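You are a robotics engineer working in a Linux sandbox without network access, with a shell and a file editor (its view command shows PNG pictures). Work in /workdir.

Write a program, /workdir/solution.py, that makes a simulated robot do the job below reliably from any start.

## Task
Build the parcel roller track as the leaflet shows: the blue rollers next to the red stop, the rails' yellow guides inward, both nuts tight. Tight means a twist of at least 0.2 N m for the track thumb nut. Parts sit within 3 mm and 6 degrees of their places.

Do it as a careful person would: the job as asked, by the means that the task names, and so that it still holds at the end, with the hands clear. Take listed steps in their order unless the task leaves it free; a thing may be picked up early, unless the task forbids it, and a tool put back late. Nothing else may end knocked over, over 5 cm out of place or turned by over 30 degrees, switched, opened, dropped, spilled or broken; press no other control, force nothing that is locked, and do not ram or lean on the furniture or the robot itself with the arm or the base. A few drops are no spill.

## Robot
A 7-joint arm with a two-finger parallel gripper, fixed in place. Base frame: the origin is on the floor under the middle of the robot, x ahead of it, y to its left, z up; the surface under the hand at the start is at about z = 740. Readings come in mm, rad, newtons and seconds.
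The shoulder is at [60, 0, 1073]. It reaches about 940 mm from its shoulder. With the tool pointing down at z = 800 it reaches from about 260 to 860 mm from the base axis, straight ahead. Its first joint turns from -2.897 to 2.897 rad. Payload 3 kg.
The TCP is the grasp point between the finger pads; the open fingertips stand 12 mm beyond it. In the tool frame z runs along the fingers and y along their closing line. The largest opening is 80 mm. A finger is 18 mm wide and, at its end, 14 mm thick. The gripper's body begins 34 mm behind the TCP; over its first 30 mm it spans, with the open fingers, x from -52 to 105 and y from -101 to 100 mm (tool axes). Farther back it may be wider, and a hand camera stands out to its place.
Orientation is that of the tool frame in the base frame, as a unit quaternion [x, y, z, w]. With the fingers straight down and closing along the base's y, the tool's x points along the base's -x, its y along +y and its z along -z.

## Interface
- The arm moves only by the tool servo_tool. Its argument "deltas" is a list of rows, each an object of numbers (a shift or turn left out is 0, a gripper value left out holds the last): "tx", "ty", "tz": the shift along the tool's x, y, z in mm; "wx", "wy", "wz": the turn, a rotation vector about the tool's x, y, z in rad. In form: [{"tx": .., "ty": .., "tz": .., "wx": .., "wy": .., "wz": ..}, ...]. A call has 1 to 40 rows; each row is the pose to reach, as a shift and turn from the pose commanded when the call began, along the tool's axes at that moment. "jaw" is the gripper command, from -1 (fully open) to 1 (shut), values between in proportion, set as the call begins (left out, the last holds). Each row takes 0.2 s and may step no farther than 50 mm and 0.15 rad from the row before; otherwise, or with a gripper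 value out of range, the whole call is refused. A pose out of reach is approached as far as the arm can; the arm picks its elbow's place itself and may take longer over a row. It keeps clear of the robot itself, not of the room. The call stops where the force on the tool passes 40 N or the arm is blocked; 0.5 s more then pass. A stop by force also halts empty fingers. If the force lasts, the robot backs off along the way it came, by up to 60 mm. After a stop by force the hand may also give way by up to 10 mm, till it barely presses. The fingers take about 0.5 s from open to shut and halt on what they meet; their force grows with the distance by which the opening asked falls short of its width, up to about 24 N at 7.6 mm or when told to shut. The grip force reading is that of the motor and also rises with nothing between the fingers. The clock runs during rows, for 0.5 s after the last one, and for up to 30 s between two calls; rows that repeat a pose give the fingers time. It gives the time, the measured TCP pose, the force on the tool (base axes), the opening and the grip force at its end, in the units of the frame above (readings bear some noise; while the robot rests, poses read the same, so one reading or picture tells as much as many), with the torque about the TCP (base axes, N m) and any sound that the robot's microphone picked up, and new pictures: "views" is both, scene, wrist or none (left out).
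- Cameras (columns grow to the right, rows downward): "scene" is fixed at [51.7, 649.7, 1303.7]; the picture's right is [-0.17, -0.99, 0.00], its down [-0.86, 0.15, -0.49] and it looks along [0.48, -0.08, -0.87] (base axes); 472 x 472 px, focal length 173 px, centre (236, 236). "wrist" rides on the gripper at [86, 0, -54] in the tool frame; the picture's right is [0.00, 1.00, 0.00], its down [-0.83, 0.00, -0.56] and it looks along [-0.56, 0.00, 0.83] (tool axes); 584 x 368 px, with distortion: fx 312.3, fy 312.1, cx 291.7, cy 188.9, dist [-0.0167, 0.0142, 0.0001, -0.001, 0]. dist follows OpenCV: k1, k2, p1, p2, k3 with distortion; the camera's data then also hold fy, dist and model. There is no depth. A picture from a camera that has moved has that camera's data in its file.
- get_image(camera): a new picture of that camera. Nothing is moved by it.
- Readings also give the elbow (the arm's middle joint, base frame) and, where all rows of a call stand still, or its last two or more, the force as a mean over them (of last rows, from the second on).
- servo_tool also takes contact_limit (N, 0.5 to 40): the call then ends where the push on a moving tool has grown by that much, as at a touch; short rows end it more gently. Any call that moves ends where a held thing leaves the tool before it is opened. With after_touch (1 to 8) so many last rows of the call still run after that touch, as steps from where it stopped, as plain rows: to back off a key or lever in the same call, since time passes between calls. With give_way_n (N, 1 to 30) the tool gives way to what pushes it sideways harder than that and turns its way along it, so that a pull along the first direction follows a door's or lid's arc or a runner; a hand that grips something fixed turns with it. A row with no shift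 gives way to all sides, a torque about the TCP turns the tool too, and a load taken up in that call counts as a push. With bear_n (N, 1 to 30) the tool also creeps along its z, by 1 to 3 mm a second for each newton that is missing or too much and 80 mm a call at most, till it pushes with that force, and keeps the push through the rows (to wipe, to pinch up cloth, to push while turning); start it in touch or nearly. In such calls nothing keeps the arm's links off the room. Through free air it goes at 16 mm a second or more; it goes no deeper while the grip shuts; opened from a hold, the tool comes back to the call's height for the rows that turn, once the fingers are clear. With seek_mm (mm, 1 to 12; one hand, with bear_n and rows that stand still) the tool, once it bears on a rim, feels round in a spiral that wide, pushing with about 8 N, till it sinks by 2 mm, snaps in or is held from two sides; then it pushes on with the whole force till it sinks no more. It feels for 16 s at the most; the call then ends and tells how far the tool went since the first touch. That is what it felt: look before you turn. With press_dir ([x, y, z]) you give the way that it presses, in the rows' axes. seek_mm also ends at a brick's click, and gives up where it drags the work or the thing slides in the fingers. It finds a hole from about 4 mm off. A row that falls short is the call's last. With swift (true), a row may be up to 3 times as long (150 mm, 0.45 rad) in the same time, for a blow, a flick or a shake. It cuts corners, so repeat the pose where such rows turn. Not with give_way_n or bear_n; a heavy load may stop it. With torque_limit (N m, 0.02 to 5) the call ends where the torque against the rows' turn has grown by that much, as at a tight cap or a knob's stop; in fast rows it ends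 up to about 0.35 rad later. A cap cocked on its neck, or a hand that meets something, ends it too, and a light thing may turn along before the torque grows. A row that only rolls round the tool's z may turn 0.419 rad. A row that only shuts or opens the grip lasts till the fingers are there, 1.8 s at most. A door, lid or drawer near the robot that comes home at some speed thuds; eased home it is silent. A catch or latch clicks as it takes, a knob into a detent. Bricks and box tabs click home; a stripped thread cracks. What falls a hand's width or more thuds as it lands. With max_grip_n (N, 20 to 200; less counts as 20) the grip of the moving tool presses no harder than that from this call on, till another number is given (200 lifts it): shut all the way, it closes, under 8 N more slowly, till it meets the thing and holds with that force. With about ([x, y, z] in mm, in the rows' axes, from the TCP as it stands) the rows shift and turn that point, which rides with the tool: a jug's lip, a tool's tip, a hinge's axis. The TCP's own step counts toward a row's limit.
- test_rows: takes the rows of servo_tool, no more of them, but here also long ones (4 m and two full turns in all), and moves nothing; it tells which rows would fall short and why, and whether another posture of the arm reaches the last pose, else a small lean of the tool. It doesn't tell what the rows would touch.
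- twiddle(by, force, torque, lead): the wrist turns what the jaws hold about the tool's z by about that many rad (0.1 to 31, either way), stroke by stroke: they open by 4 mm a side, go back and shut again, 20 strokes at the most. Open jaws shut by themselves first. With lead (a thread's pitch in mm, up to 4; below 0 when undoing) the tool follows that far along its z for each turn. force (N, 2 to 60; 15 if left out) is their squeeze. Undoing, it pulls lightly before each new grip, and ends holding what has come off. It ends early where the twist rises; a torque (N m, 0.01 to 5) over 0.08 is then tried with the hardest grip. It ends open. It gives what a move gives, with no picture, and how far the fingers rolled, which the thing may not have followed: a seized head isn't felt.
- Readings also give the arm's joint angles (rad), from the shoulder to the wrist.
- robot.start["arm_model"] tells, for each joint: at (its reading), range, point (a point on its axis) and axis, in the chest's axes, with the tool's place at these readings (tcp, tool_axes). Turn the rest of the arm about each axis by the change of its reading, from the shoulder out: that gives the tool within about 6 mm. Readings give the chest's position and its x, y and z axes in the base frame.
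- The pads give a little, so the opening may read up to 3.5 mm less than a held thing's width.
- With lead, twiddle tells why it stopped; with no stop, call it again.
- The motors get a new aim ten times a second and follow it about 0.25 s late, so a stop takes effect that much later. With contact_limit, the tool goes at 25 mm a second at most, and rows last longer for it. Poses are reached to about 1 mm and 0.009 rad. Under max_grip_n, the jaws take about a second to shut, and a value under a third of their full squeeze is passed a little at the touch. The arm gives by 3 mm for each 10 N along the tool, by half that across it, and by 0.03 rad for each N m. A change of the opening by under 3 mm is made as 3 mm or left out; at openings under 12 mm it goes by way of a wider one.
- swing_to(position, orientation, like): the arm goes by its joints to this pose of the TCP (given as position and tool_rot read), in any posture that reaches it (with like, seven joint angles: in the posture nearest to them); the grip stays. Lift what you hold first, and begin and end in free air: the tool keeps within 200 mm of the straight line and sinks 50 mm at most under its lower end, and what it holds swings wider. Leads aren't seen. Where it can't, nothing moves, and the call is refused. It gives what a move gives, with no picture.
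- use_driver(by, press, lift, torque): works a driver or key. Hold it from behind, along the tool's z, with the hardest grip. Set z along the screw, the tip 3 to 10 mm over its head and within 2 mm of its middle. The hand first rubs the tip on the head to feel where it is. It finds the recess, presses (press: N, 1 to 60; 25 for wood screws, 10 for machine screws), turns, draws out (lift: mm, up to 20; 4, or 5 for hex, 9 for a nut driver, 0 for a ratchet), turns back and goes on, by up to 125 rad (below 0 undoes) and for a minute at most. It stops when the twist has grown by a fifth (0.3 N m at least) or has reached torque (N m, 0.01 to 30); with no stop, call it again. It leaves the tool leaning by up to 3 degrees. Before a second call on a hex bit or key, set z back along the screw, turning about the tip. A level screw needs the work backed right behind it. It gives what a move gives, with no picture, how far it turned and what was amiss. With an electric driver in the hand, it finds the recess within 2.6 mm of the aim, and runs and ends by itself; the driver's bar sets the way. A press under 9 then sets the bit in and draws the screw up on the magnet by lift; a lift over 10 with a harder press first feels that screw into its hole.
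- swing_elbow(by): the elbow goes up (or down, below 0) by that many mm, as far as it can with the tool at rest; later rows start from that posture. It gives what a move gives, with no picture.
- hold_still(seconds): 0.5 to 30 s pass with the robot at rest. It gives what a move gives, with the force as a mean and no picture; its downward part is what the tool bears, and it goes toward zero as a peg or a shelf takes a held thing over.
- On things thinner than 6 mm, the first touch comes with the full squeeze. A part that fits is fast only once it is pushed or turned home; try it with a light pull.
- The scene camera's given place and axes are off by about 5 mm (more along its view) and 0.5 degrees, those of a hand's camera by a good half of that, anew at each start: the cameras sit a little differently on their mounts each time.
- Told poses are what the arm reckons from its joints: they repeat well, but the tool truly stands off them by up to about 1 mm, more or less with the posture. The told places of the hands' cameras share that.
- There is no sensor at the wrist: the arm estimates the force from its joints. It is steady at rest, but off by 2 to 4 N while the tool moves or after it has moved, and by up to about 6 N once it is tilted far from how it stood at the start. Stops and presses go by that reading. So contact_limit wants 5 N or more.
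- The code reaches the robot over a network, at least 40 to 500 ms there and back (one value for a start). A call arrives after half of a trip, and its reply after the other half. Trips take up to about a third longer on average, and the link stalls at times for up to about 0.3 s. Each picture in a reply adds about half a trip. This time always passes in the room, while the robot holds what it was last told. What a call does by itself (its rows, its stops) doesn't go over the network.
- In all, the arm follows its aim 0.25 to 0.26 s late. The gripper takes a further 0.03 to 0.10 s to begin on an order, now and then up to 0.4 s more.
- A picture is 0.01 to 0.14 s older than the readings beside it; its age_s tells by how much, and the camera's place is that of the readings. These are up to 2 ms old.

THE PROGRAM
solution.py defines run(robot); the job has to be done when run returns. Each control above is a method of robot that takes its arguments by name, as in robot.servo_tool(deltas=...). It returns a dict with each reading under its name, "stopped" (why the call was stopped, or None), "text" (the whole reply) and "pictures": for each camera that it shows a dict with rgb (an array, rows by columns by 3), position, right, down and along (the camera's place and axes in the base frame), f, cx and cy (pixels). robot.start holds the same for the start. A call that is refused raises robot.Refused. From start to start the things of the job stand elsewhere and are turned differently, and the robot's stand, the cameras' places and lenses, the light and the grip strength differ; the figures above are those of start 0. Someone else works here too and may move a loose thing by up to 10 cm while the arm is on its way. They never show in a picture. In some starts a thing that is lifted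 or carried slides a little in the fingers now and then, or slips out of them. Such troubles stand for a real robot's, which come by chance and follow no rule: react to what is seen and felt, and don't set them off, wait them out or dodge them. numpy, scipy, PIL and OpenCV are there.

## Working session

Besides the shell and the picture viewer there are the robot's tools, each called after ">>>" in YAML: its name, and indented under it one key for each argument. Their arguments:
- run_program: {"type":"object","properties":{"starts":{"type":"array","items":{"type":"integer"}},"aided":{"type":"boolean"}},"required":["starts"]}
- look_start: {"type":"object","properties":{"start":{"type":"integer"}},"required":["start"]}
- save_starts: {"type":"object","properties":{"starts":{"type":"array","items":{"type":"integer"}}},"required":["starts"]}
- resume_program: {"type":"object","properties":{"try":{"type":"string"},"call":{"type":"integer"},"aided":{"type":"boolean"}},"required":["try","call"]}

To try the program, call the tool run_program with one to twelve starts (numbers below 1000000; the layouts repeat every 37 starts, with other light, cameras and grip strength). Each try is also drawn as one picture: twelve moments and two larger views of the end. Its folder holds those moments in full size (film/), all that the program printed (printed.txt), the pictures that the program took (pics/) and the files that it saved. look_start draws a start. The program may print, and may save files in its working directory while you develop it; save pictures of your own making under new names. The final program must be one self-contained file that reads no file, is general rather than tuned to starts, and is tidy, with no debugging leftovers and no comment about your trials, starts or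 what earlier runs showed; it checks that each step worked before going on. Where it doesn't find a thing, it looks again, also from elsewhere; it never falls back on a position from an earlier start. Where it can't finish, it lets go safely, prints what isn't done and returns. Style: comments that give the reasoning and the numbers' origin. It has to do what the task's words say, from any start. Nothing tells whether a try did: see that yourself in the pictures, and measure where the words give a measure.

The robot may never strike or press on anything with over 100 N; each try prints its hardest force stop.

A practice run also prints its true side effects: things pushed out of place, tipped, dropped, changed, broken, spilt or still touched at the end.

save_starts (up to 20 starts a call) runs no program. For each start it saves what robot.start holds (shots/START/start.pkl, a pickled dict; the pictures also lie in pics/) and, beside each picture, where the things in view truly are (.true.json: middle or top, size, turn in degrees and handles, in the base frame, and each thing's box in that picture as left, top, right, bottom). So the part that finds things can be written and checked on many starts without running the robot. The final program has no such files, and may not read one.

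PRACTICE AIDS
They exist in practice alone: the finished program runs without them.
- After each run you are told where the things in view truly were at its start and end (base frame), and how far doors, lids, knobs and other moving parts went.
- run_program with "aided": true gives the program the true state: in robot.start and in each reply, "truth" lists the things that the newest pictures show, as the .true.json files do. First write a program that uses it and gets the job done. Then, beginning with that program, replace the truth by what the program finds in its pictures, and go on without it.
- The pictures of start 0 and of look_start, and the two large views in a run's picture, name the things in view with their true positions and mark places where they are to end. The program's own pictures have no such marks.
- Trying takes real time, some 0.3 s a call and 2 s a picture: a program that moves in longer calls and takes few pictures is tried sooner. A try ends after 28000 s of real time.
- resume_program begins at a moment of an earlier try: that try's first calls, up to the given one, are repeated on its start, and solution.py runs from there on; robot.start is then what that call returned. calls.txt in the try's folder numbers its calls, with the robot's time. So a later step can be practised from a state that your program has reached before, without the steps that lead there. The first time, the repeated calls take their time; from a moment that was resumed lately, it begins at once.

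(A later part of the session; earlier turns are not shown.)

```bash
cd /workdir; wc -l src/*.py dev/*.py; cat src/s0_head.py src/s1_shapes.py src/s2_parts.py
```

```text
   87 src/s0_head.py
  120 src/s1_shapes.py
  153 src/s2_parts.py
  239 src/s3_vision.py
  149 src/s4_search.py
  123 src/s5_arm.py
   73 src/s6_grips.py
  188 src/s7_table.py
  186 src/s8_job.py
   28 dev/base.py
   32 dev/base2.py
   22 dev/devlog.py
   48 dev/exp1.py
   32 dev/exp2.py
   10 dev/exp3.py
   77 dev/geo.py
   25 dev/lib.py
    7 dev/mk.py
   70 dev/parfit.py
    5 dev/show.py
 1674 total
"""Builds the parcel roller track in the order of its leaflet.

    1     the frame stands on the table
    2, 3  five bearing blocks into the far wall, five into the wall with the label
    4, 5  three steel rollers, then two blue ones at the end with the socket
    6     the red stop into its socket
    7     two rails onto the pins, their yellow guides inward
    8     two thumb nuts onto the studs, tight

Everything is found with the hand camera, by fitting the edges of a model of
each part to the picture. Lengths are in mm, angles in rad. A pose is a 4 x 4
matrix that takes a part's own coordinates to the robot's base frame.
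"""
from collections import Counter
from functools import cache, cached_property
from itertools import product

import cv2
import numpy as np
from scipy.ndimage import gaussian_filter1d
from scipy.spatial.transform import Rotation

X, Y, Z = np.eye(3)
DEG = np.pi / 180


# ---------------------------------------------------------------- poses

def pose_of(place=(0, 0, 0), axes=None):
    pose = np.eye(4)
    pose[:3, 3] = place
    if axes is not None:
        pose[:3, :3] = axes
    return pose


def turn(vector):
    """The rotation matrix of a rotation vector."""
    return cv2.Rodrigues(np.asarray(vector, float))[0]


def turn_vector(axes):
    return Rotation.from_matrix(axes).as_rotvec()


def apply(pose, points):
    return np.asarray(points, float) @ pose[:3, :3].T + pose[:3, 3]


def inverse(pose):
    return pose_of(-pose[:3, :3].T @ pose[:3, 3], pose[:3, :3].T)


def shifted(pose, by):
    return pose_of(pose[:3, 3] + by, pose[:3, :3])


def nudged(pose, twist, axes=np.eye(3)):
    """The pose shifted by twist[:3] and turned on the spot by twist[3:], along the given axes."""
    return pose_of(pose[:3, 3] + axes @ twist[:3], turn(axes @ twist[3:]) @ pose[:3, :3])


def norm(vector):
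    return float(np.linalg.norm(vector))


def unit(vectors):
    return vectors / np.maximum(np.linalg.norm(vectors, axis=-1, keepdims=True), 1e-9)


def heading(vector):
    return float(np.arctan2(vector[1], vector[0]))


def level(angle):
    """The level unit vector with this heading."""
    return np.array([np.cos(angle), np.sin(angle), 0.0])


def wrapped(angle, period=2 * np.pi):
    return (angle + period / 2) % period - period / 2


def angle_between(a, b):
    return float(np.arccos(np.clip(unit(a) @ unit(b), -1, 1)))


# ---------------------------------------------------------------- shapes

class Shape:
    """A rigid body: the edges that show in a picture, and the solids that hide things."""

    def __init__(self, step):
        self.step = step                  # spacing of the sample points on its edges
        self.points = np.zeros((0, 3))
        self.tangents = np.zeros((0, 3))
        self.boxes = []                   # (low corner, high corner)
        self.drums = []                   # (middle, radius, half length), all along z

    def spaced(self, a, b):
        """Points along a straight edge, short of its corners, and their direction."""
        a, b = np.array(a, float), np.array(b, float)
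        count = max(1, round(norm(b - a) / self.step) - 1)
        share = np.arange(1, count + 1)[:, None] / (count + 1)
        return a + share * (b - a), np.tile(unit(b - a), (count, 1))

    def add(self, points, tangents):
        self.points = np.vstack([self.points, points])
        self.tangents = np.vstack([self.tangents, tangents])

    def line(self, a, b):
        self.add(*self.spaced(a, b))

    def loop(self, corners):
        for a, b in zip(corners, corners[1:] + corners[:1]):
            self.line(a, b)

    def rectangle(self, x, y, z):
        self.loop([(x[0], y[0], z), (x[1], y[0], z), (x[1], y[1], z), (x[0], y[1], z)])

    def circle(self, middle, radius):
        count = max(12, round(2 * np.pi * radius / self.step))
        spokes = np.array([level(2 * np.pi * k / count) for k in range(count)])
        self.add(middle + radius * spokes, np.cross(Z, spokes))

    def solid(self, x, y, z):
        self.boxes.append(tuple(np.sort(np.array([x, y, z], float), axis=1).T))

    def box(self, x, y, z):
        self.solid(x, y, z)
        for height in z:
            self.rectangle(x, y, height)
        for corner in product(x, y):
            self.line((*corner, z[0]), (*corner, z[1]))

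    def drum(self, radius, z):
        self.drums.append((Z * np.mean(z), radius, abs(z[1] - z[0]) / 2))
        for height in z:
            self.circle(Z * height, radius)

    def hides(self, points, eye):
        """Which points lie behind this body as seen from eye (all in its own coordinates)."""
        skin = 0.15                       # so that a body does not hide its own surface
        ray = eye - points
        ray[np.abs(ray) < 1e-9] = 1e-9
        hidden = np.zeros(len(points), bool)
        for low, high in self.boxes:
            a, b = (low + skin - points) / ray, (high - skin - points) / ray
            enter, leave = np.minimum(a, b).max(1), np.maximum(a, b).min(1)
            hidden |= np.maximum(enter, 0) < np.minimum(leave, 1)
        for middle, radius, half in self.drums:
            start = points - middle
            square = (ray[:, :2] ** 2).sum(1)
            nearest = -(start[:, :2] * ray[:, :2]).sum(1) / square
            inside = nearest ** 2 - ((start[:, :2] ** 2).sum(1) - (radius - skin) ** 2) / square
            chord = np.sqrt(np.maximum(inside, 0))
            a, b = (skin - half - start[:, 2]) / ray[:, 2], (half - skin - start[:, 2]) / ray[:, 2]
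            enter = np.maximum(nearest - chord, np.minimum(a, b))
            leave = np.minimum(nearest + chord, np.maximum(a, b))
            hidden |= np.maximum(enter, 0) < np.minimum(leave, 1)
        return hidden

    def outline(self, eye):
        """The edge points and directions that show from eye, with the drums' contours."""
        pieces = [(self.points, self.tangents)]
        for middle, radius, half in self.drums:
            away = norm((eye - middle)[:2])
            if away > radius:
                for side in (-1, 1):
                    rim = middle + radius * level(heading(eye - middle) + side * np.arccos(radius / away))
                    pieces.append(self.spaced(rim - half * Z, rim + half * Z))
        points, tangents = (np.vstack(part) for part in zip(*pieces))
        seen = ~self.hides(points, eye)
        return points[seen], tangents[seen]

    @cached_property
    def skin(self):
        """Points all over the solids, at most 4 mm apart, for working out clearances."""
        def spread(low, high):
            return np.linspace(low, high, int(np.ceil((high - low) / 4)) + 1)
        points = []
        for low, high in self.boxes:
            grid = np.array(list(product(*map(spread, low, high))))
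            points.append(grid[(np.isclose(grid, low) | np.isclose(grid, high)).any(1)])
        for middle, radius, half in self.drums:
            rim = np.array([level(a) for a in spread(0, 2 * np.pi * radius) / radius]) * radius
            points += [middle + rim + Z * z for z in spread(-half, half)]
            points += [middle + rim * share + Z * z for share in (0.3, 0.65) for z in (-half, half)]
        return np.vstack(points)

    @cached_property
    def hulls(self):
        """For each solid, the points that span it."""
        rim = np.array([level(k * np.pi / 8) for k in range(16)])
        return ([np.array(list(product(*zip(low, high)))) for low, high in self.boxes]
                + [np.vstack([middle + radius * rim + Z * z for z in (-half, half)])
                   for middle, radius, half in self.drums])

    def distance(self, points):
        """How far each point is from the solids; below zero inside them."""
        gaps = [np.maximum(low - points, points - high) for low, high in self.boxes]
        gaps += [np.c_[np.hypot(*(points - middle)[:, :2].T) - radius, np.abs(points[:, 2] - middle[2]) - half]
                 for middle, radius, half in self.drums]
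        return np.min([np.linalg.norm(np.maximum(gap, 0), axis=1) + np.minimum(gap.max(1), 0)
                       for gap in gaps], axis=0)


# ---------------------------------------------------------------- the kit and the hand
# All sizes are measured from pictures of the parts, to about 0.2 mm.

TABLE = 740.0
WALL_TOP = 30.0                           # heights above the table
BOSS_TOP = 42.0
STATIONS = (-100, -50, 0, 50, 100)        # of the pockets, along the frame
POCKET_Y, PIN_Y, PIN_X, SOCKET_X = 64.0, 80.0, 125.0, 129.5


def frame_shape():
    """x points to the end with the socket; the wall with the label is the one at -y."""
    shape = Shape(5)
    shape.solid((-140.2, 140.2), (-88, 88), (0, 6))
    for side in (-1, 1):
        wall = (side * 53.4, side * 88)
        shape.solid((-140.2, 140.2), wall, (0, WALL_TOP))
        shape.rectangle((-140.2, 140.2), wall, WALL_TOP)
        shape.line((-140.2, wall[0], 6), (140.2, wall[0], 6))
        for x in STATIONS:
            shape.rectangle((x - 11.2, x + 11.2), (side * POCKET_Y - 7.2, side * POCKET_Y + 7.2), WALL_TOP)
        for x, top in ((-PIN_X, 53), (0, 58), (PIN_X, 53)):
            shape.drums.append((np.array([x, side * PIN_Y, (WALL_TOP + BOSS_TOP) / 2]), 6, 6))
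            shape.drums.append((np.array([x, side * PIN_Y, (BOSS_TOP + top) / 2]), 3, (top - BOSS_TOP) / 2))
    shape.solid((SOCKET_X - 10.4, SOCKET_X + 10.4), (-34.5, 34.5), (0, 28))
    for x, y in ((10.4, 34.5), (8.4, 31.4)):
        shape.rectangle((SOCKET_X - x, SOCKET_X + x), (-y, y), 28)
    return shape


def block_shape():
    """20 x 12 x 22 with a chamfered slot for the axle; its tapered foot of 2 mm doesn't show from above."""
    shape = Shape(1.6)
    profile = [(-10, 1.9), (10, 1.9), (10, 22), (5.25, 22), (3.35, 19), (3.35, 14),
               (-3.35, 14), (-3.35, 19), (-5.25, 22), (-10, 22)]
    for y in (-6, 6):
        shape.loop([(x, y, z) for x, z in profile])
    for x, z in profile:
        shape.line((x, -6, z), (x, 6, z))
    shape.solid((-8.5, 8.5), (-4.5, 4.5), (0, 1.9))
    shape.solid((-10, 10), (-6, 6), (1.9, 14))
    for side in (-1, 1):
        shape.solid((side * 3.35, side * 10), (-6, 6), (1.9, 19))
        shape.solid((side * 5.25, side * 10), (-6, 6), (1.9, 22))
    return shape


def roller_shape():
    """The origin is its middle and z its axis."""
    shape = Shape(3)
    for radius, half in ((13, 48.1), (12.7, 50.1), (2.9, 68.8)):      # tube, black end caps, axle
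        shape.drum(radius, (-half, half))
    return shape


def stop_shape():
    """14 x 60 x 62, with a foot like the block's."""
    shape = Shape(3)
    shape.solid((-5.5, 5.5), (-28.5, 28.5), (0, 2))
    shape.box((-7, 7), (-30, 30), (2, 62))
    return shape


def rail_shape():
    """The origin is under the middle hole; the yellow guide stands on the plate's edge at -y."""
    shape = Shape(4)
    for y, top in (((-21.1, 9), 4), ((-25, -21.1), 21.6)):
        shape.solid((-135, 135), y, (0, top))
        shape.rectangle((-135, 135), y, top)
    for x in (-PIN_X, 0, PIN_X):
        shape.circle(np.array([x, 0, 4]), 3.6)
    return shape


def nut_shape():
    shape = Shape(2)
    shape.drum(8.9, (0, 20.7))
    shape.drum(13.7, (20.7, 30.6))
    return shape


def leaflet_shape():
    """An A3 board; y runs up it and z points out of its face."""
    shape = Shape(8)
    shape.solid((-210, 210), (-3, 297), (-5, 0))
    shape.rectangle((-210, 210), (0, 297), 0)
    return shape


def finger_shape(opening, margin=0.0):
    """Both fingers in the tool frame: 18 wide and 14 thick at the pads, then flaring to 27."""
    shape = Shape(4)
    for side in (-1, 1):
        for inner, outer, z in ((0, 14, (-6, 12)), (8, 19, (-12, -6)), (11, 24, (-18, -12)), (13, 27, (-34, -18))):
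            shape.solid((-9 - margin, 9 + margin),
                        side * (opening / 2 + np.array([inner - margin, outer + margin])),
                        (z[0], z[1] + margin))
    return shape


def pad_shape():
    """The borders of the black pads on the fully open fingers, in the tool frame."""
    shape = Shape(0.5)
    for side in (-1, 1):
        shape.line((9, side * 49.2, -5), (9, side * 49.2, 7))
        shape.line((7, side * 48.2, -6), (-7, side * 48.2, -6))
        shape.line((7.5, side * 41, 10.5), (7.5, side * 48, 10.5))
    return shape


@cache
def hand_shape(opening):
    shape = finger_shape(opening)
    shape.solid((-21, 21), (-100, 100), (-46, -36))           # the palm: it touches things 37 behind the TCP
    shape.solid((-32, 32), (-104, 104), (-130, -46))
    shape.solid((-53, -28), (-19, 19), (-82, -43))            # a box on one side
    shape.solid((28, 113), (-16, 16), (-100, -48))            # the camera on the other
    shape.drum(55, (-300, -100))                              # the wrist
    return shape


def tool_pose(reply):
    return pose_of(reply["position"], Rotation.from_quat(reply["tool_rot"]).as_matrix())


def lying(*vector):
    return turn(np.array(vector, float) * DEG)


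class Kind:
    """What all parts of one sort have in common."""

    def __init__(self, name, shape, colour, core, slack, period, rests):
        self.name, self.shape, self.colour = name, shape, colour
        self.core = np.array(list(product(*core)), float)   # inner points: they bear its colour in any view
        self.middle = self.core.mean(0)
        self.slack = slack                # how finely it is searched for
        self.period = period              # the turn about the upright after which it looks the same
        self.rests = rests                # its axes when it rests on something level; the usual way first
        self.radius = np.linalg.norm(shape.skin - self.middle, axis=1).max()


UPRIGHT, LEVEL, SIDEWAYS, UPENDED = np.eye(3), lying(90, 0, 0), lying(0, 90, 0), lying(180, 0, 0)
FRAME = Kind("frame", frame_shape(), "green", [(-110, -75, -25, 25, 75, 110), (-62, 0, 62), (3,)], 6, 2 * np.pi, [(UPRIGHT, 0)])
BLOCK = Kind("block", block_shape(), "cream", [(-7, 7), (-3, 3), (5, 11, 18)], 1.5, np.pi, [(UPRIGHT, 0), (LEVEL, 0), (SIDEWAYS, 0), (UPENDED, 0)])
STEEL = Kind("steel roller", roller_shape(), "steel", [(-5, 5), (-5, 5), (-36, -12, 12, 36)], 3, np.pi, [(LEVEL, 6.1), (LEVEL, 0)])
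BLUE = Kind("blue roller", STEEL.shape, "blue", [(-5, 5), (-5, 5), (-36, -12, 12, 36)], 3, np.pi, [(LEVEL, 6.1), (LEVEL, 0)])
STOP = Kind("stop", stop_shape(), "red", [(-3, 3), (-23, 23), (9, 32, 55)], 2.5, np.pi, [(UPRIGHT, 0), (SIDEWAYS, 0)])
RAIL = Kind("rail", rail_shape(), "yellow", [range(-120, 121, 30), (-23,), (18,)], 3, 2 * np.pi, [(UPRIGHT, 0)])
LEAFLET = Kind("leaflet", leaflet_shape(), "paper", [(-195, -10, 10, 195), (15, 55, 95, 135), (-1,)], 8, 2 * np.pi, [(lying(60, 0, 0), 0)])
NUT = Kind("nut", nut_shape(), "black", [(-4, 4), (-4, 4), (6, 16, 26)], 1.5, 0, [(UPRIGHT, 0), (lying(77, 0, 0), 0), (UPENDED, 0)])
```

View /workdir/tmp/m.png

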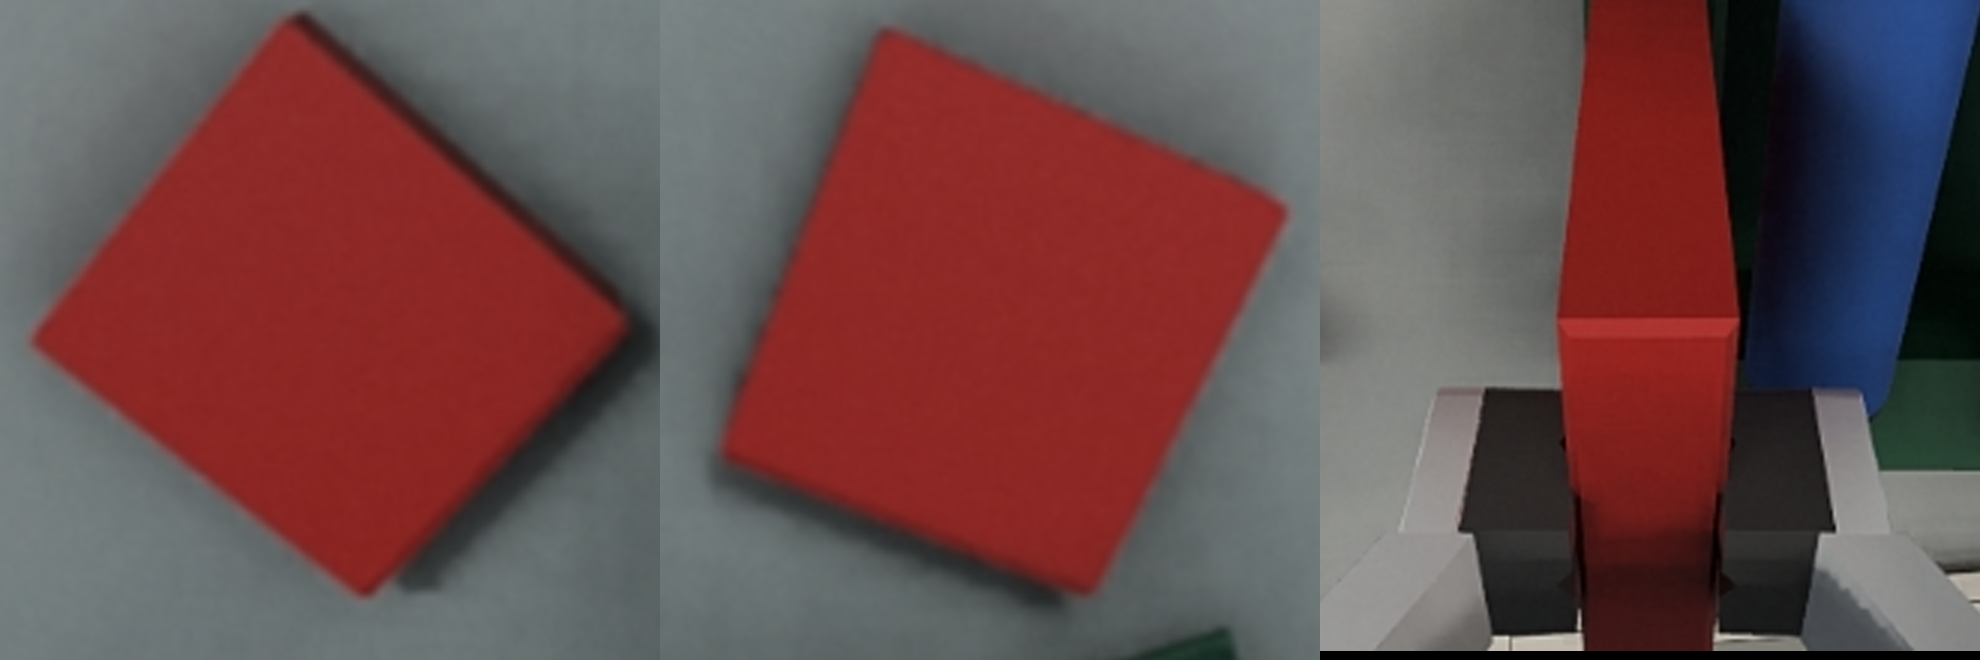

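```bash
cd /workdir; cat src/s3_vision.py src/s4_search.py
```

```text
# ---------------------------------------------------------------- pictures

ANY = (-9, 9)
COLOURS = {                               # ranges of View.tones, about twice as wide as the parts' own
    "green": [(-0.35, 0.25), (-9, -0.25), ANY, ANY],
    "cream": [(0.04, 0.25), (-0.12, 0.12), (-1.1, 9), ANY],
    "paper": [(0.025, 0.15), (-0.05, 0.12), (-0.8, 9), ANY],
    "steel": [(-0.2, 0.15), (-0.2, 0.15), ANY, (0.04, 9)],
    "blue": [(-9, -0.45), (-9, 0), ANY, ANY],
    "red": [(0.2, 1.0), (0.65, 9), ANY, ANY],
    "yellow": [(0.5, 9), (0.05, 0.45), ANY, ANY],
    "black": [(-0.25, 0.15), (-0.2, 0.15), (-9, -0.65), ANY],
    "table": [(-0.06, 0.04), (-0.1, 0.06), (-1.0, 0.35), ANY],
}


def told_mount(reply):
    """The hand camera's pose in the tool frame, as the robot tells it."""
    picture = reply["pictures"]["wrist"]
    axes = Rotation.from_matrix(np.array([picture["right"], picture["down"], picture["along"]]).T)
    return inverse(tool_pose(reply)) @ pose_of(picture["position"], axes.as_matrix())


class View:
    """One picture of the hand camera, with the camera's pose and the bodies known to be in the way."""

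    def __init__(self, reply, mount, tint=None):
        picture = reply["pictures"]["wrist"]
        self.rgb = np.asarray(picture["rgb"], np.float32)
        self.tool = tool_pose(reply)
        self.pose = self.tool @ mount     # from the tool's pose, so that the arm's own error cancels
        self.focal = np.array([picture["f"], picture.get("fy", picture["f"])])
        self.centre = np.array([picture["cx"], picture["cy"]])
        self.lens = np.array(picture.get("dist", np.zeros(5)), float)
        self.fingers = finger_shape(reply["width"], margin=1.0)
        self.tint = tint                  # the table's warmth and redness, once they are known
        self.maps = {}
        self.screens = []                 # (shape, pose) of other bodies that may hide things

    @property
    def eye(self):
        return self.pose[:3, 3]

    def project(self, points):
        """Pixels of points in the base frame; what is behind the camera lands far outside."""
        seen = (points - self.eye) @ self.pose[:3, :3]
        depth = np.maximum(seen[..., 2], 1e-3)
        x, y = np.clip(seen[..., 0] / depth, -2, 2), np.clip(seen[..., 1] / depth, -2, 2)
        k1, k2, p1, p2, k3 = self.lens
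        r2 = x * x + y * y
        gain = 1 + r2 * (k1 + r2 * (k2 + r2 * k3))
        bent = np.stack([x * gain + 2 * p1 * x * y + p2 * (r2 + 2 * x * x),
                         y * gain + 2 * p2 * x * y + p1 * (r2 + 2 * y * y)], axis=-1)
        return bent * self.focal + self.centre

    def rays(self, pixels):
        matrix = np.array([[self.focal[0], 0, self.centre[0]], [0, self.focal[1], self.centre[1]], [0, 0, 1]])
        flat = cv2.undistortPoints(np.asarray(pixels, float).reshape(-1, 1, 2), matrix, self.lens).reshape(-1, 2)
        return np.c_[flat, np.ones(len(flat))] @ self.pose[:3, :3].T

    def land(self, pixels, height):
        """Where the pixels' rays meet the level plane at this height."""
        rays = self.rays(pixels)
        return self.eye + rays * ((height - self.eye[2]) / np.minimum(rays[:, 2], -1e-3))[:, None]

    def inside(self, pixels, border=4):
        rows, columns = self.rgb.shape[:2]
        return ((pixels > border) & (pixels < np.array([columns, rows]) - 1 - border)).all(-1)

    def read(self, image, pixels):
        """The values of an image of this picture's size at the pixels nearest to those given."""
        rows, columns = self.rgb.shape[:2]
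        whole = np.clip(np.rint(pixels), 0, [columns - 1, rows - 1]).astype(int)
        return image[whole[..., 1], whole[..., 0]]

    def shows(self, points):
        """Which points are in the picture and behind neither the fingers nor a known body."""
        shown = self.inside(self.project(points))
        for shape, pose in [(self.fingers, self.tool)] + self.screens:
            back = inverse(pose)
            shown &= ~shape.hides(apply(back, points), apply(back, self.eye))
        return shown

    def outline(self, shape, pose):
        """A shape's edge points that show (own coordinates), their pixels and the edges' normals there."""
        points, tangents = shape.outline(apply(inverse(pose), self.eye))
        if pose is not self.tool:         # the pads are not behind the fingers
            shown = self.shows(apply(pose, points))
            points, tangents = points[shown], tangents[shown]
        pixels = self.project(apply(pose, points))
        along = unit(self.project(apply(pose, points + 0.2 * tangents)) - pixels)
        return points, pixels, np.c_[-along[:, 1], along[:, 0]]

    @cached_property
    def channels(self):
        """Brightness and two colour differences. The cream blocks differ from the grey table
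        by only 8 % in blue, but colour has little grain, so that difference counts double."""
        red, green, blue = np.moveaxis(self.rgb, 2, 0)
        return np.dstack([(red + green + blue) / 3, red + green - 2 * blue, (red - green) / 2])

    @cached_property
    def grain(self):
        """The usual slope of the channels per pixel: most of a picture is plain, so this is its noise."""
        slopes = gaussian_filter1d(cv2.blur(self.channels, (1, 3)), 0.6, axis=1, order=1)
        return float(np.percentile(np.linalg.norm(slopes, axis=2), 45))

    def least_slope(self, brightness):
        """What counts as an edge: well over the grain, and steeper than a soft shadow's 1 % per pixel."""
        return 2 * self.grain + 0.012 * brightness

    @cached_property
    def tones(self):
        """Warmth, redness and brightness as logarithms, counted from the table's, and local contrast."""
        red, green, blue = np.moveaxis(np.log(cv2.GaussianBlur(self.rgb, (0, 0), 1.0) + 4), 2, 0)
        tones = np.dstack([(red + green) / 2 - blue, red - green, (red + green + blue) / 3])
        if self.tint is not None:
            table = (np.abs(tones[..., :2] - self.tint) < 0.025).all(2)
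            tones -= np.median(tones[table], axis=0) if table.mean() > 0.03 else (*self.tint, np.log(140))
        bright = tones[..., 2]
        contrast = np.sqrt(np.abs(cv2.blur(bright ** 2, (11, 11)) - cv2.blur(bright, (11, 11)) ** 2))
        return np.dstack([tones, contrast])

    def coloured(self, colour):
        if colour not in self.maps:
            low, high = np.array(COLOURS[colour]).T
            self.maps[colour] = ((self.tones > low) & (self.tones < high)).all(2)
        return self.maps[colour]

    def silhouette(self, shape, pose):
        mask = np.zeros(self.rgb.shape[:2], np.uint8)
        for corners in shape.hulls:
            pixels = self.project(apply(pose, corners))
            cv2.fillConvexPoly(mask, cv2.convexHull(np.rint(pixels).astype(np.int32)), 1)
        return mask

    @cached_property
    def open(self):
        """The pixels that the fingers leave free."""
        return cv2.dilate(self.silhouette(self.fingers, self.tool), np.ones((5, 5))) == 0

    @cached_property
    def ridges(self):
        """For eight directions of the normal, how clearly each pixel is such an edge (0 to 1)."""
        smooth = cv2.GaussianBlur(self.channels, (0, 0), 0.8)
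        dx, dy = (cv2.Sobel(smooth, cv2.CV_32F, *order, scale=1 / 8) for order in ((1, 0), (0, 1)))
        angle = 0.5 * np.arctan2(2 * (dx * dy).sum(2), (dx * dx - dy * dy).sum(2))
        slope = np.sqrt((dx * dx + dy * dy).sum(2))
        grid = np.dstack(np.meshgrid(*map(np.arange, slope.shape[::-1]))).astype(np.float32)
        across = np.dstack([np.cos(angle), np.sin(angle)])
        crest = np.all([slope >= cv2.remap(slope, grid + k * across, None, cv2.INTER_LINEAR) for k in (-1, 1)], 0)
        strength = crest * np.clip(slope / self.least_slope(smooth[..., 0]) - 0.6, 0, 1)
        return [strength * np.maximum(np.cos(2 * (angle - k * np.pi / 8)), 0) ** 2 for k in range(8)]

    def edge_map(self, radius):
        """The ridges spread over so many pixels, weakening with distance; 0.4 where nothing can be seen."""
        if radius not in self.maps:
            spread = [np.mean([cv2.dilate(ridge.astype(np.float32), np.ones((2 * r + 1, 2 * r + 1)))
                               for r in (radius - 1, radius)], axis=0) for ridge in self.ridges]
            self.maps[radius] = np.where(self.open, np.array(spread), 0.4)
            self.maps[radius][:, [0, -1]] = self.maps[radius][:, :, [0, -1]] = 0.4
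        return self.maps[radius]

    def edges_near(self, pixels, normals, reach):
        """For each pixel, how far along its normal the clearest edge within reach lies (nan: none)."""
        steps = np.arange(-np.ceil(2 * reach) - 5, np.ceil(2 * reach) + 6) / 2
        along = np.c_[normals[:, 1], -normals[:, 0]]
        spots = (pixels[:, None, None] + steps[None, :, None, None] * normals[:, None, None]
                 + np.arange(-1, 2)[None, None, :, None] * along[:, None, None])
        spots = spots.reshape(len(pixels), -1, 2).astype(np.float32)
        strip = cv2.remap(self.channels, spots, None, cv2.INTER_CUBIC, borderMode=cv2.BORDER_REPLICATE)
        profile = strip.reshape(len(pixels), len(steps), 3, 3).mean(2)
        slope = 2 * np.linalg.norm(gaussian_filter1d(profile, 1.2, axis=1, order=1, mode="nearest"), axis=2)
        before, here, after = slope[:, 4:-6], slope[:, 5:-5], slope[:, 6:-4]
        steps = steps[5:-5]
        floor = self.least_slope(profile[:, :, 0].mean(1, keepdims=True))
        peaks = np.where((here >= before) & (here > after) & (here > floor), np.sqrt(here), 0)
        best = (peaks * np.exp(-0.5 * (steps / reach) ** 2)).argmax(1)
        pick = np.arange(len(pixels)), best
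        bend = np.minimum(before[pick] - 2 * here[pick] + after[pick], -1e-6)
        offsets = steps[best] + 0.25 * (before[pick] - after[pick]) / bend
        return np.where(peaks[pick] > 0, offsets, np.nan)

    def match(self, shape, pose, reach):
        """Pairs a shape's edge points with edges in the picture: points, edge pixels, normals."""
        points, pixels, normals = self.outline(shape, pose)
        if len(points) == 0:
            return points, pixels, normals
        offsets = self.edges_near(pixels, normals, reach)
        found = np.isfinite(offsets)
        return points[found], (pixels + offsets[:, None] * normals)[found], normals[found]

    def support(self, shape, pose, within=0.8):
        """The share of a shape's shown edge points that lie within so many pixels of an edge, and their number.
        Points of a rare direction count more, or two long parallel lines would pass for a roller."""
        _, pixels, normals = self.outline(shape, pose)
        if len(pixels) == 0:
            return 0.0, 0
        alike = (np.abs(normals @ normals.T) > np.cos(20 * DEG)).sum(1)
        met = np.abs(self.edges_near(pixels, normals, within / 0.8)) < within
        return float(np.average(met, weights=alike ** -0.6)), len(pixels)


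def misfit(view, pairs, pose):
    """How far, in pixels, each paired point lies from its edge."""
    points, pixels, normals = pairs
    return ((view.project(apply(pose, points)) - pixels) * normals).sum(1)


def solve(residuals, x, spread, reach):
    """One robust least-squares step from x, each unknown drawn lightly to zero on the scale of its
    spread. Pairs that miss by over half the reach count ever less."""
    now = residuals(x)
    slopes = np.array([residuals(x + 1e-3 * nudge) - now for nudge in np.diag(spread)]).T / 1e-3
    step, pull = np.zeros(len(x)), 0.1 * np.eye(len(x))
    for _ in range(8):
        weighted = slopes.T / (1 + ((now + slopes @ step) / (reach / 2)) ** 2)
        step = -np.linalg.solve(weighted @ slopes + pull, weighted @ now + pull @ (x / spread))
    return x + step * spread


def fit(views, shape, guess, spread, axes=np.eye(3), reaches=(4, 3, 2, 1.5, 1, 1)):
    """Moves a shape until its edges lie on the pictures'. spread tells for three shifts and three
    turns along the axes how far off the guess may be; zero holds that one fixed."""
    spread = np.array(spread, float)
    free = spread > 0

    def moved(x):
        twist = np.zeros(6)
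        twist[free] = x
        return nudged(guess, twist, axes)

    x = np.zeros(free.sum())
    for reach in reaches:
        pairs = [view.match(shape, moved(x), reach) for view in views]
        x = solve(lambda x: np.concatenate([misfit(*each, moved(x)) for each in zip(views, pairs)]),
                  x, spread[free], reach)
    return moved(x)


# ---------------------------------------------------------------- finding parts

class Part:
    def __init__(self, kind, pose, score=1.0):
        self.kind, self.pose, self.score = kind, pose, score
        self.sightings = 1
        self.misses = []                  # (grip, place) of tries that came to nothing

    @property
    def shape(self):
        return self.kind.shape

    @property
    def middle(self):
        return apply(self.pose, self.kind.middle)

    def distance(self, points):
        return self.shape.distance(apply(inverse(self.pose), np.atleast_2d(points)))


def rest_height(kind, axes):
    """How high a part's middle is above what it rests on."""
    return -((kind.shape.skin - kind.middle) @ axes[2]).min()


def guesses(view, kind, rest, ground, near, within):
    """Rough poses in which a part resting this way has its colour and its edges where the picture has."""
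    colour = view.coloured(kind.colour) & view.open
    pixels = np.argwhere(colour[::2, ::2])[:, ::-1] * 2
    if len(pixels) == 0:
        return []
    rest, raised = rest
    lift = rest_height(kind, rest) + raised
    spots = view.land(pixels, ground(view.land(pixels, TABLE + lift)) + lift)
    # A part that spans under 14 px can't be told from others.
    keep = np.linalg.norm(spots - view.eye, axis=1) < min(kind.radius * view.focal[0] / 9, 900)
    if near is not None:
        keep &= np.linalg.norm((spots - near)[:, :2], axis=1) < within
    grid = 1.4 * kind.slack
    spots = spots[keep][np.unique(np.rint(spots[keep, :2] / grid), axis=0, return_index=True)[1]]
    likely = np.where(view.open, colour, 0.6)
    likely[[0, -1]] = likely[:, [0, -1]] = 0.6
    period = kind.period if rest is kind.rests[0][0] else 2 * np.pi
    found = []
    for yaw in np.arange(0, period + 1e-6, 2 * kind.slack / kind.radius):
        axes = turn(Z * yaw) @ rest
        share = view.read(likely, view.project(spots[:, None] + (kind.core - kind.middle) @ axes.T)).mean(1)
        origins = spots[share > 0.76] - axes @ kind.middle
        tiles = np.rint(origins[:, :2] / 80) @ (1, 1000)    # within a tile the same edges show
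        for tile in np.unique(tiles):
            places = origins[tiles == tile]
            sample = pose_of(places.mean(0), axes)
            points, tangents = kind.shape.outline(apply(inverse(sample), view.eye))
            points, tangents = (each[::1 + len(each) // 120] @ axes.T for each in (points, tangents))
            along = view.project(sample[:3, 3] + points + tangents) - view.project(sample[:3, 3] + points)
            bins = np.rint(np.arctan2(along[:, 0], -along[:, 1]) / (np.pi / 8)).astype(int) % 8
            edges = view.edge_map(int(np.ceil(kind.slack * view.focal[0] / norm(sample[:3, 3] - view.eye))))
            at = np.rint(view.project(places[:, None] + points)).astype(int)
            scores = edges[bins, at[..., 1].clip(0, edges.shape[1] - 1), at[..., 0].clip(0, edges.shape[2] - 1)].mean(1)
            found += [Part(kind, pose_of(place, axes), score) for place, score in zip(places, scores) if score > 0.4]
    return found


def sheen(view, roller):
    """Steel has the table's colour, but its brightness runs in streaks along the tube: this
    is the share of the brightness' variance that lies across it."""
    across = unit(np.cross(roller.pose[:3, 2], view.eye - roller.middle))
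    offsets = np.mgrid[-10:11:2, -42:43:6].transpose(1, 2, 0)
    points = roller.middle + offsets @ np.array([across, roller.pose[:3, 2]])
    shown = view.shows(points.reshape(-1, 3)).reshape(points.shape[:2]).all(0)
    bright = view.read(view.tones[..., 2], view.project(points[:, shown]))
    return float(bright.mean(1).var() / (bright.var() + 0.003)) if shown.sum() > 4 else 0.0


def likeness(view, part):
    """How well the picture bears out a part at this pose, from 0 to 1: its edges are there, and
    its colour fills its silhouette without going on around it."""
    # A roller's thin black caps and shiny axle blur its edges.
    support, count = view.support(part.shape, part.pose, 1.4 if part.kind in (STEEL, BLUE) else 0.8)
    own = len(part.shape.outline(apply(inverse(part.pose), view.eye))[0])
    if count < 0.4 * own:
        return 0.0
    core = apply(part.pose, part.kind.core)
    core = core[view.shows(core)]
    colour = view.coloured(part.kind.colour)
    fill = view.read(colour, view.project(core)).mean() if len(core) else 0.0
    if part.kind is STEEL:
        fill *= sheen(view, part)
    body = view.silhouette(part.shape, part.pose)
    ring = (cv2.dilate(body, np.ones((11, 11))) > cv2.dilate(body, np.ones((5, 5)))) & view.open
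    spill = colour[ring].mean() if ring.any() and part.kind is not STEEL else 0.0
    part.info = (round(support, 2), round(fill, 2), round(spill, 2), round(count / own, 2))  #D
    return support * min(1.0, fill / 0.8) * min(1.0, 1.2 - spill) * min(1.0, 0.5 + 0.6 * count / own)


def refined(views, part, slack):
    """The part fitted to the pictures as it rests, from a pose within about slack of the true one."""
    kind = part.kind
    spread = (slack, slack, 0, 0, 0, slack / kind.radius if kind.period else 0)
    reach = slack * views[0].focal[0] / norm(part.middle - views[0].eye)
    reaches = [max(1.0, reach * share) for share in (1.3, 1, 0.7, 0.5, 0.3, 0.2)]
    better = Part(kind, fit(views, kind.shape, part.pose, spread, reaches=reaches))
    better.score = max(likeness(view, better) for view in views)
    return better


def search(view, kind, ground, near=None, within=0, rests=None, enough=0.68):
    """The parts of a kind that the picture shows, the surest first."""
    rough = [part for rest in rests or kind.rests[:1] for part in guesses(view, kind, rest, ground, near, within)]
    rough.sort(key=lambda part: -part.score)
    middles = np.array([part.middle for part in rough])
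    corners = np.array([apply(part.pose, kind.core[0]) for part in rough])
    waiting, tried = np.ones(len(rough), bool), []
    while waiting.any() and len(tried) < 40:
        k = waiting.argmax()
        tried.append(refined([view], rough[k], kind.slack))
        tried[-1].rough = rough[k].score  #D
        waiting &= np.maximum(*(np.linalg.norm(each - each[k], axis=1) for each in (middles, corners))) > 3 * kind.slack
        if tried[-1].score > 0.8:
            waiting &= tried[-1].distance(middles) > 3
    found = []
    for part in sorted(tried, key=lambda part: -part.score):
        if part.score > enough and all(other.distance(apply(part.pose, kind.core)).min() > 2 for other in found):
            found.append(part)
    return found


def calibration(views, told, guess):
    """The camera's mount and the frame's pose that fit pictures taken with open fingers."""
    def unknowns(x):
        mount = nudged(told, x[:6])
        for view in views:
            view.pose = view.tool @ mount
        return mount, nudged(guess, np.r_[x[6:9], 0, 0, x[9]])

    def residuals(x):
        _, pose = unknowns(x)
        return np.concatenate([misfit(view, each, pose) for view, each in zip(views, on_frame)]
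                              + [misfit(view, each, view.tool) for view, each in zip(views, on_pads)])

    x, pads = np.zeros(10), pad_shape()
    for reach in (10, 8, 6, 5, 4, 3, 3, 5, 4, 3, 2, 2, 1.5, 1, 1):
        _, pose = unknowns(x)
        on_frame = [view.match(FRAME.shape, pose, reach) for view in views]
        on_pads = [view.match(pads, view.tool, reach) for view in views] if x.any() and reach < 6 else []
        x = solve(residuals, x, np.array([3, 3, 3, 0.01, 0.01, 0.01, 5, 5, 0.1, 0.03]), reach)
    return unknowns(x)
```

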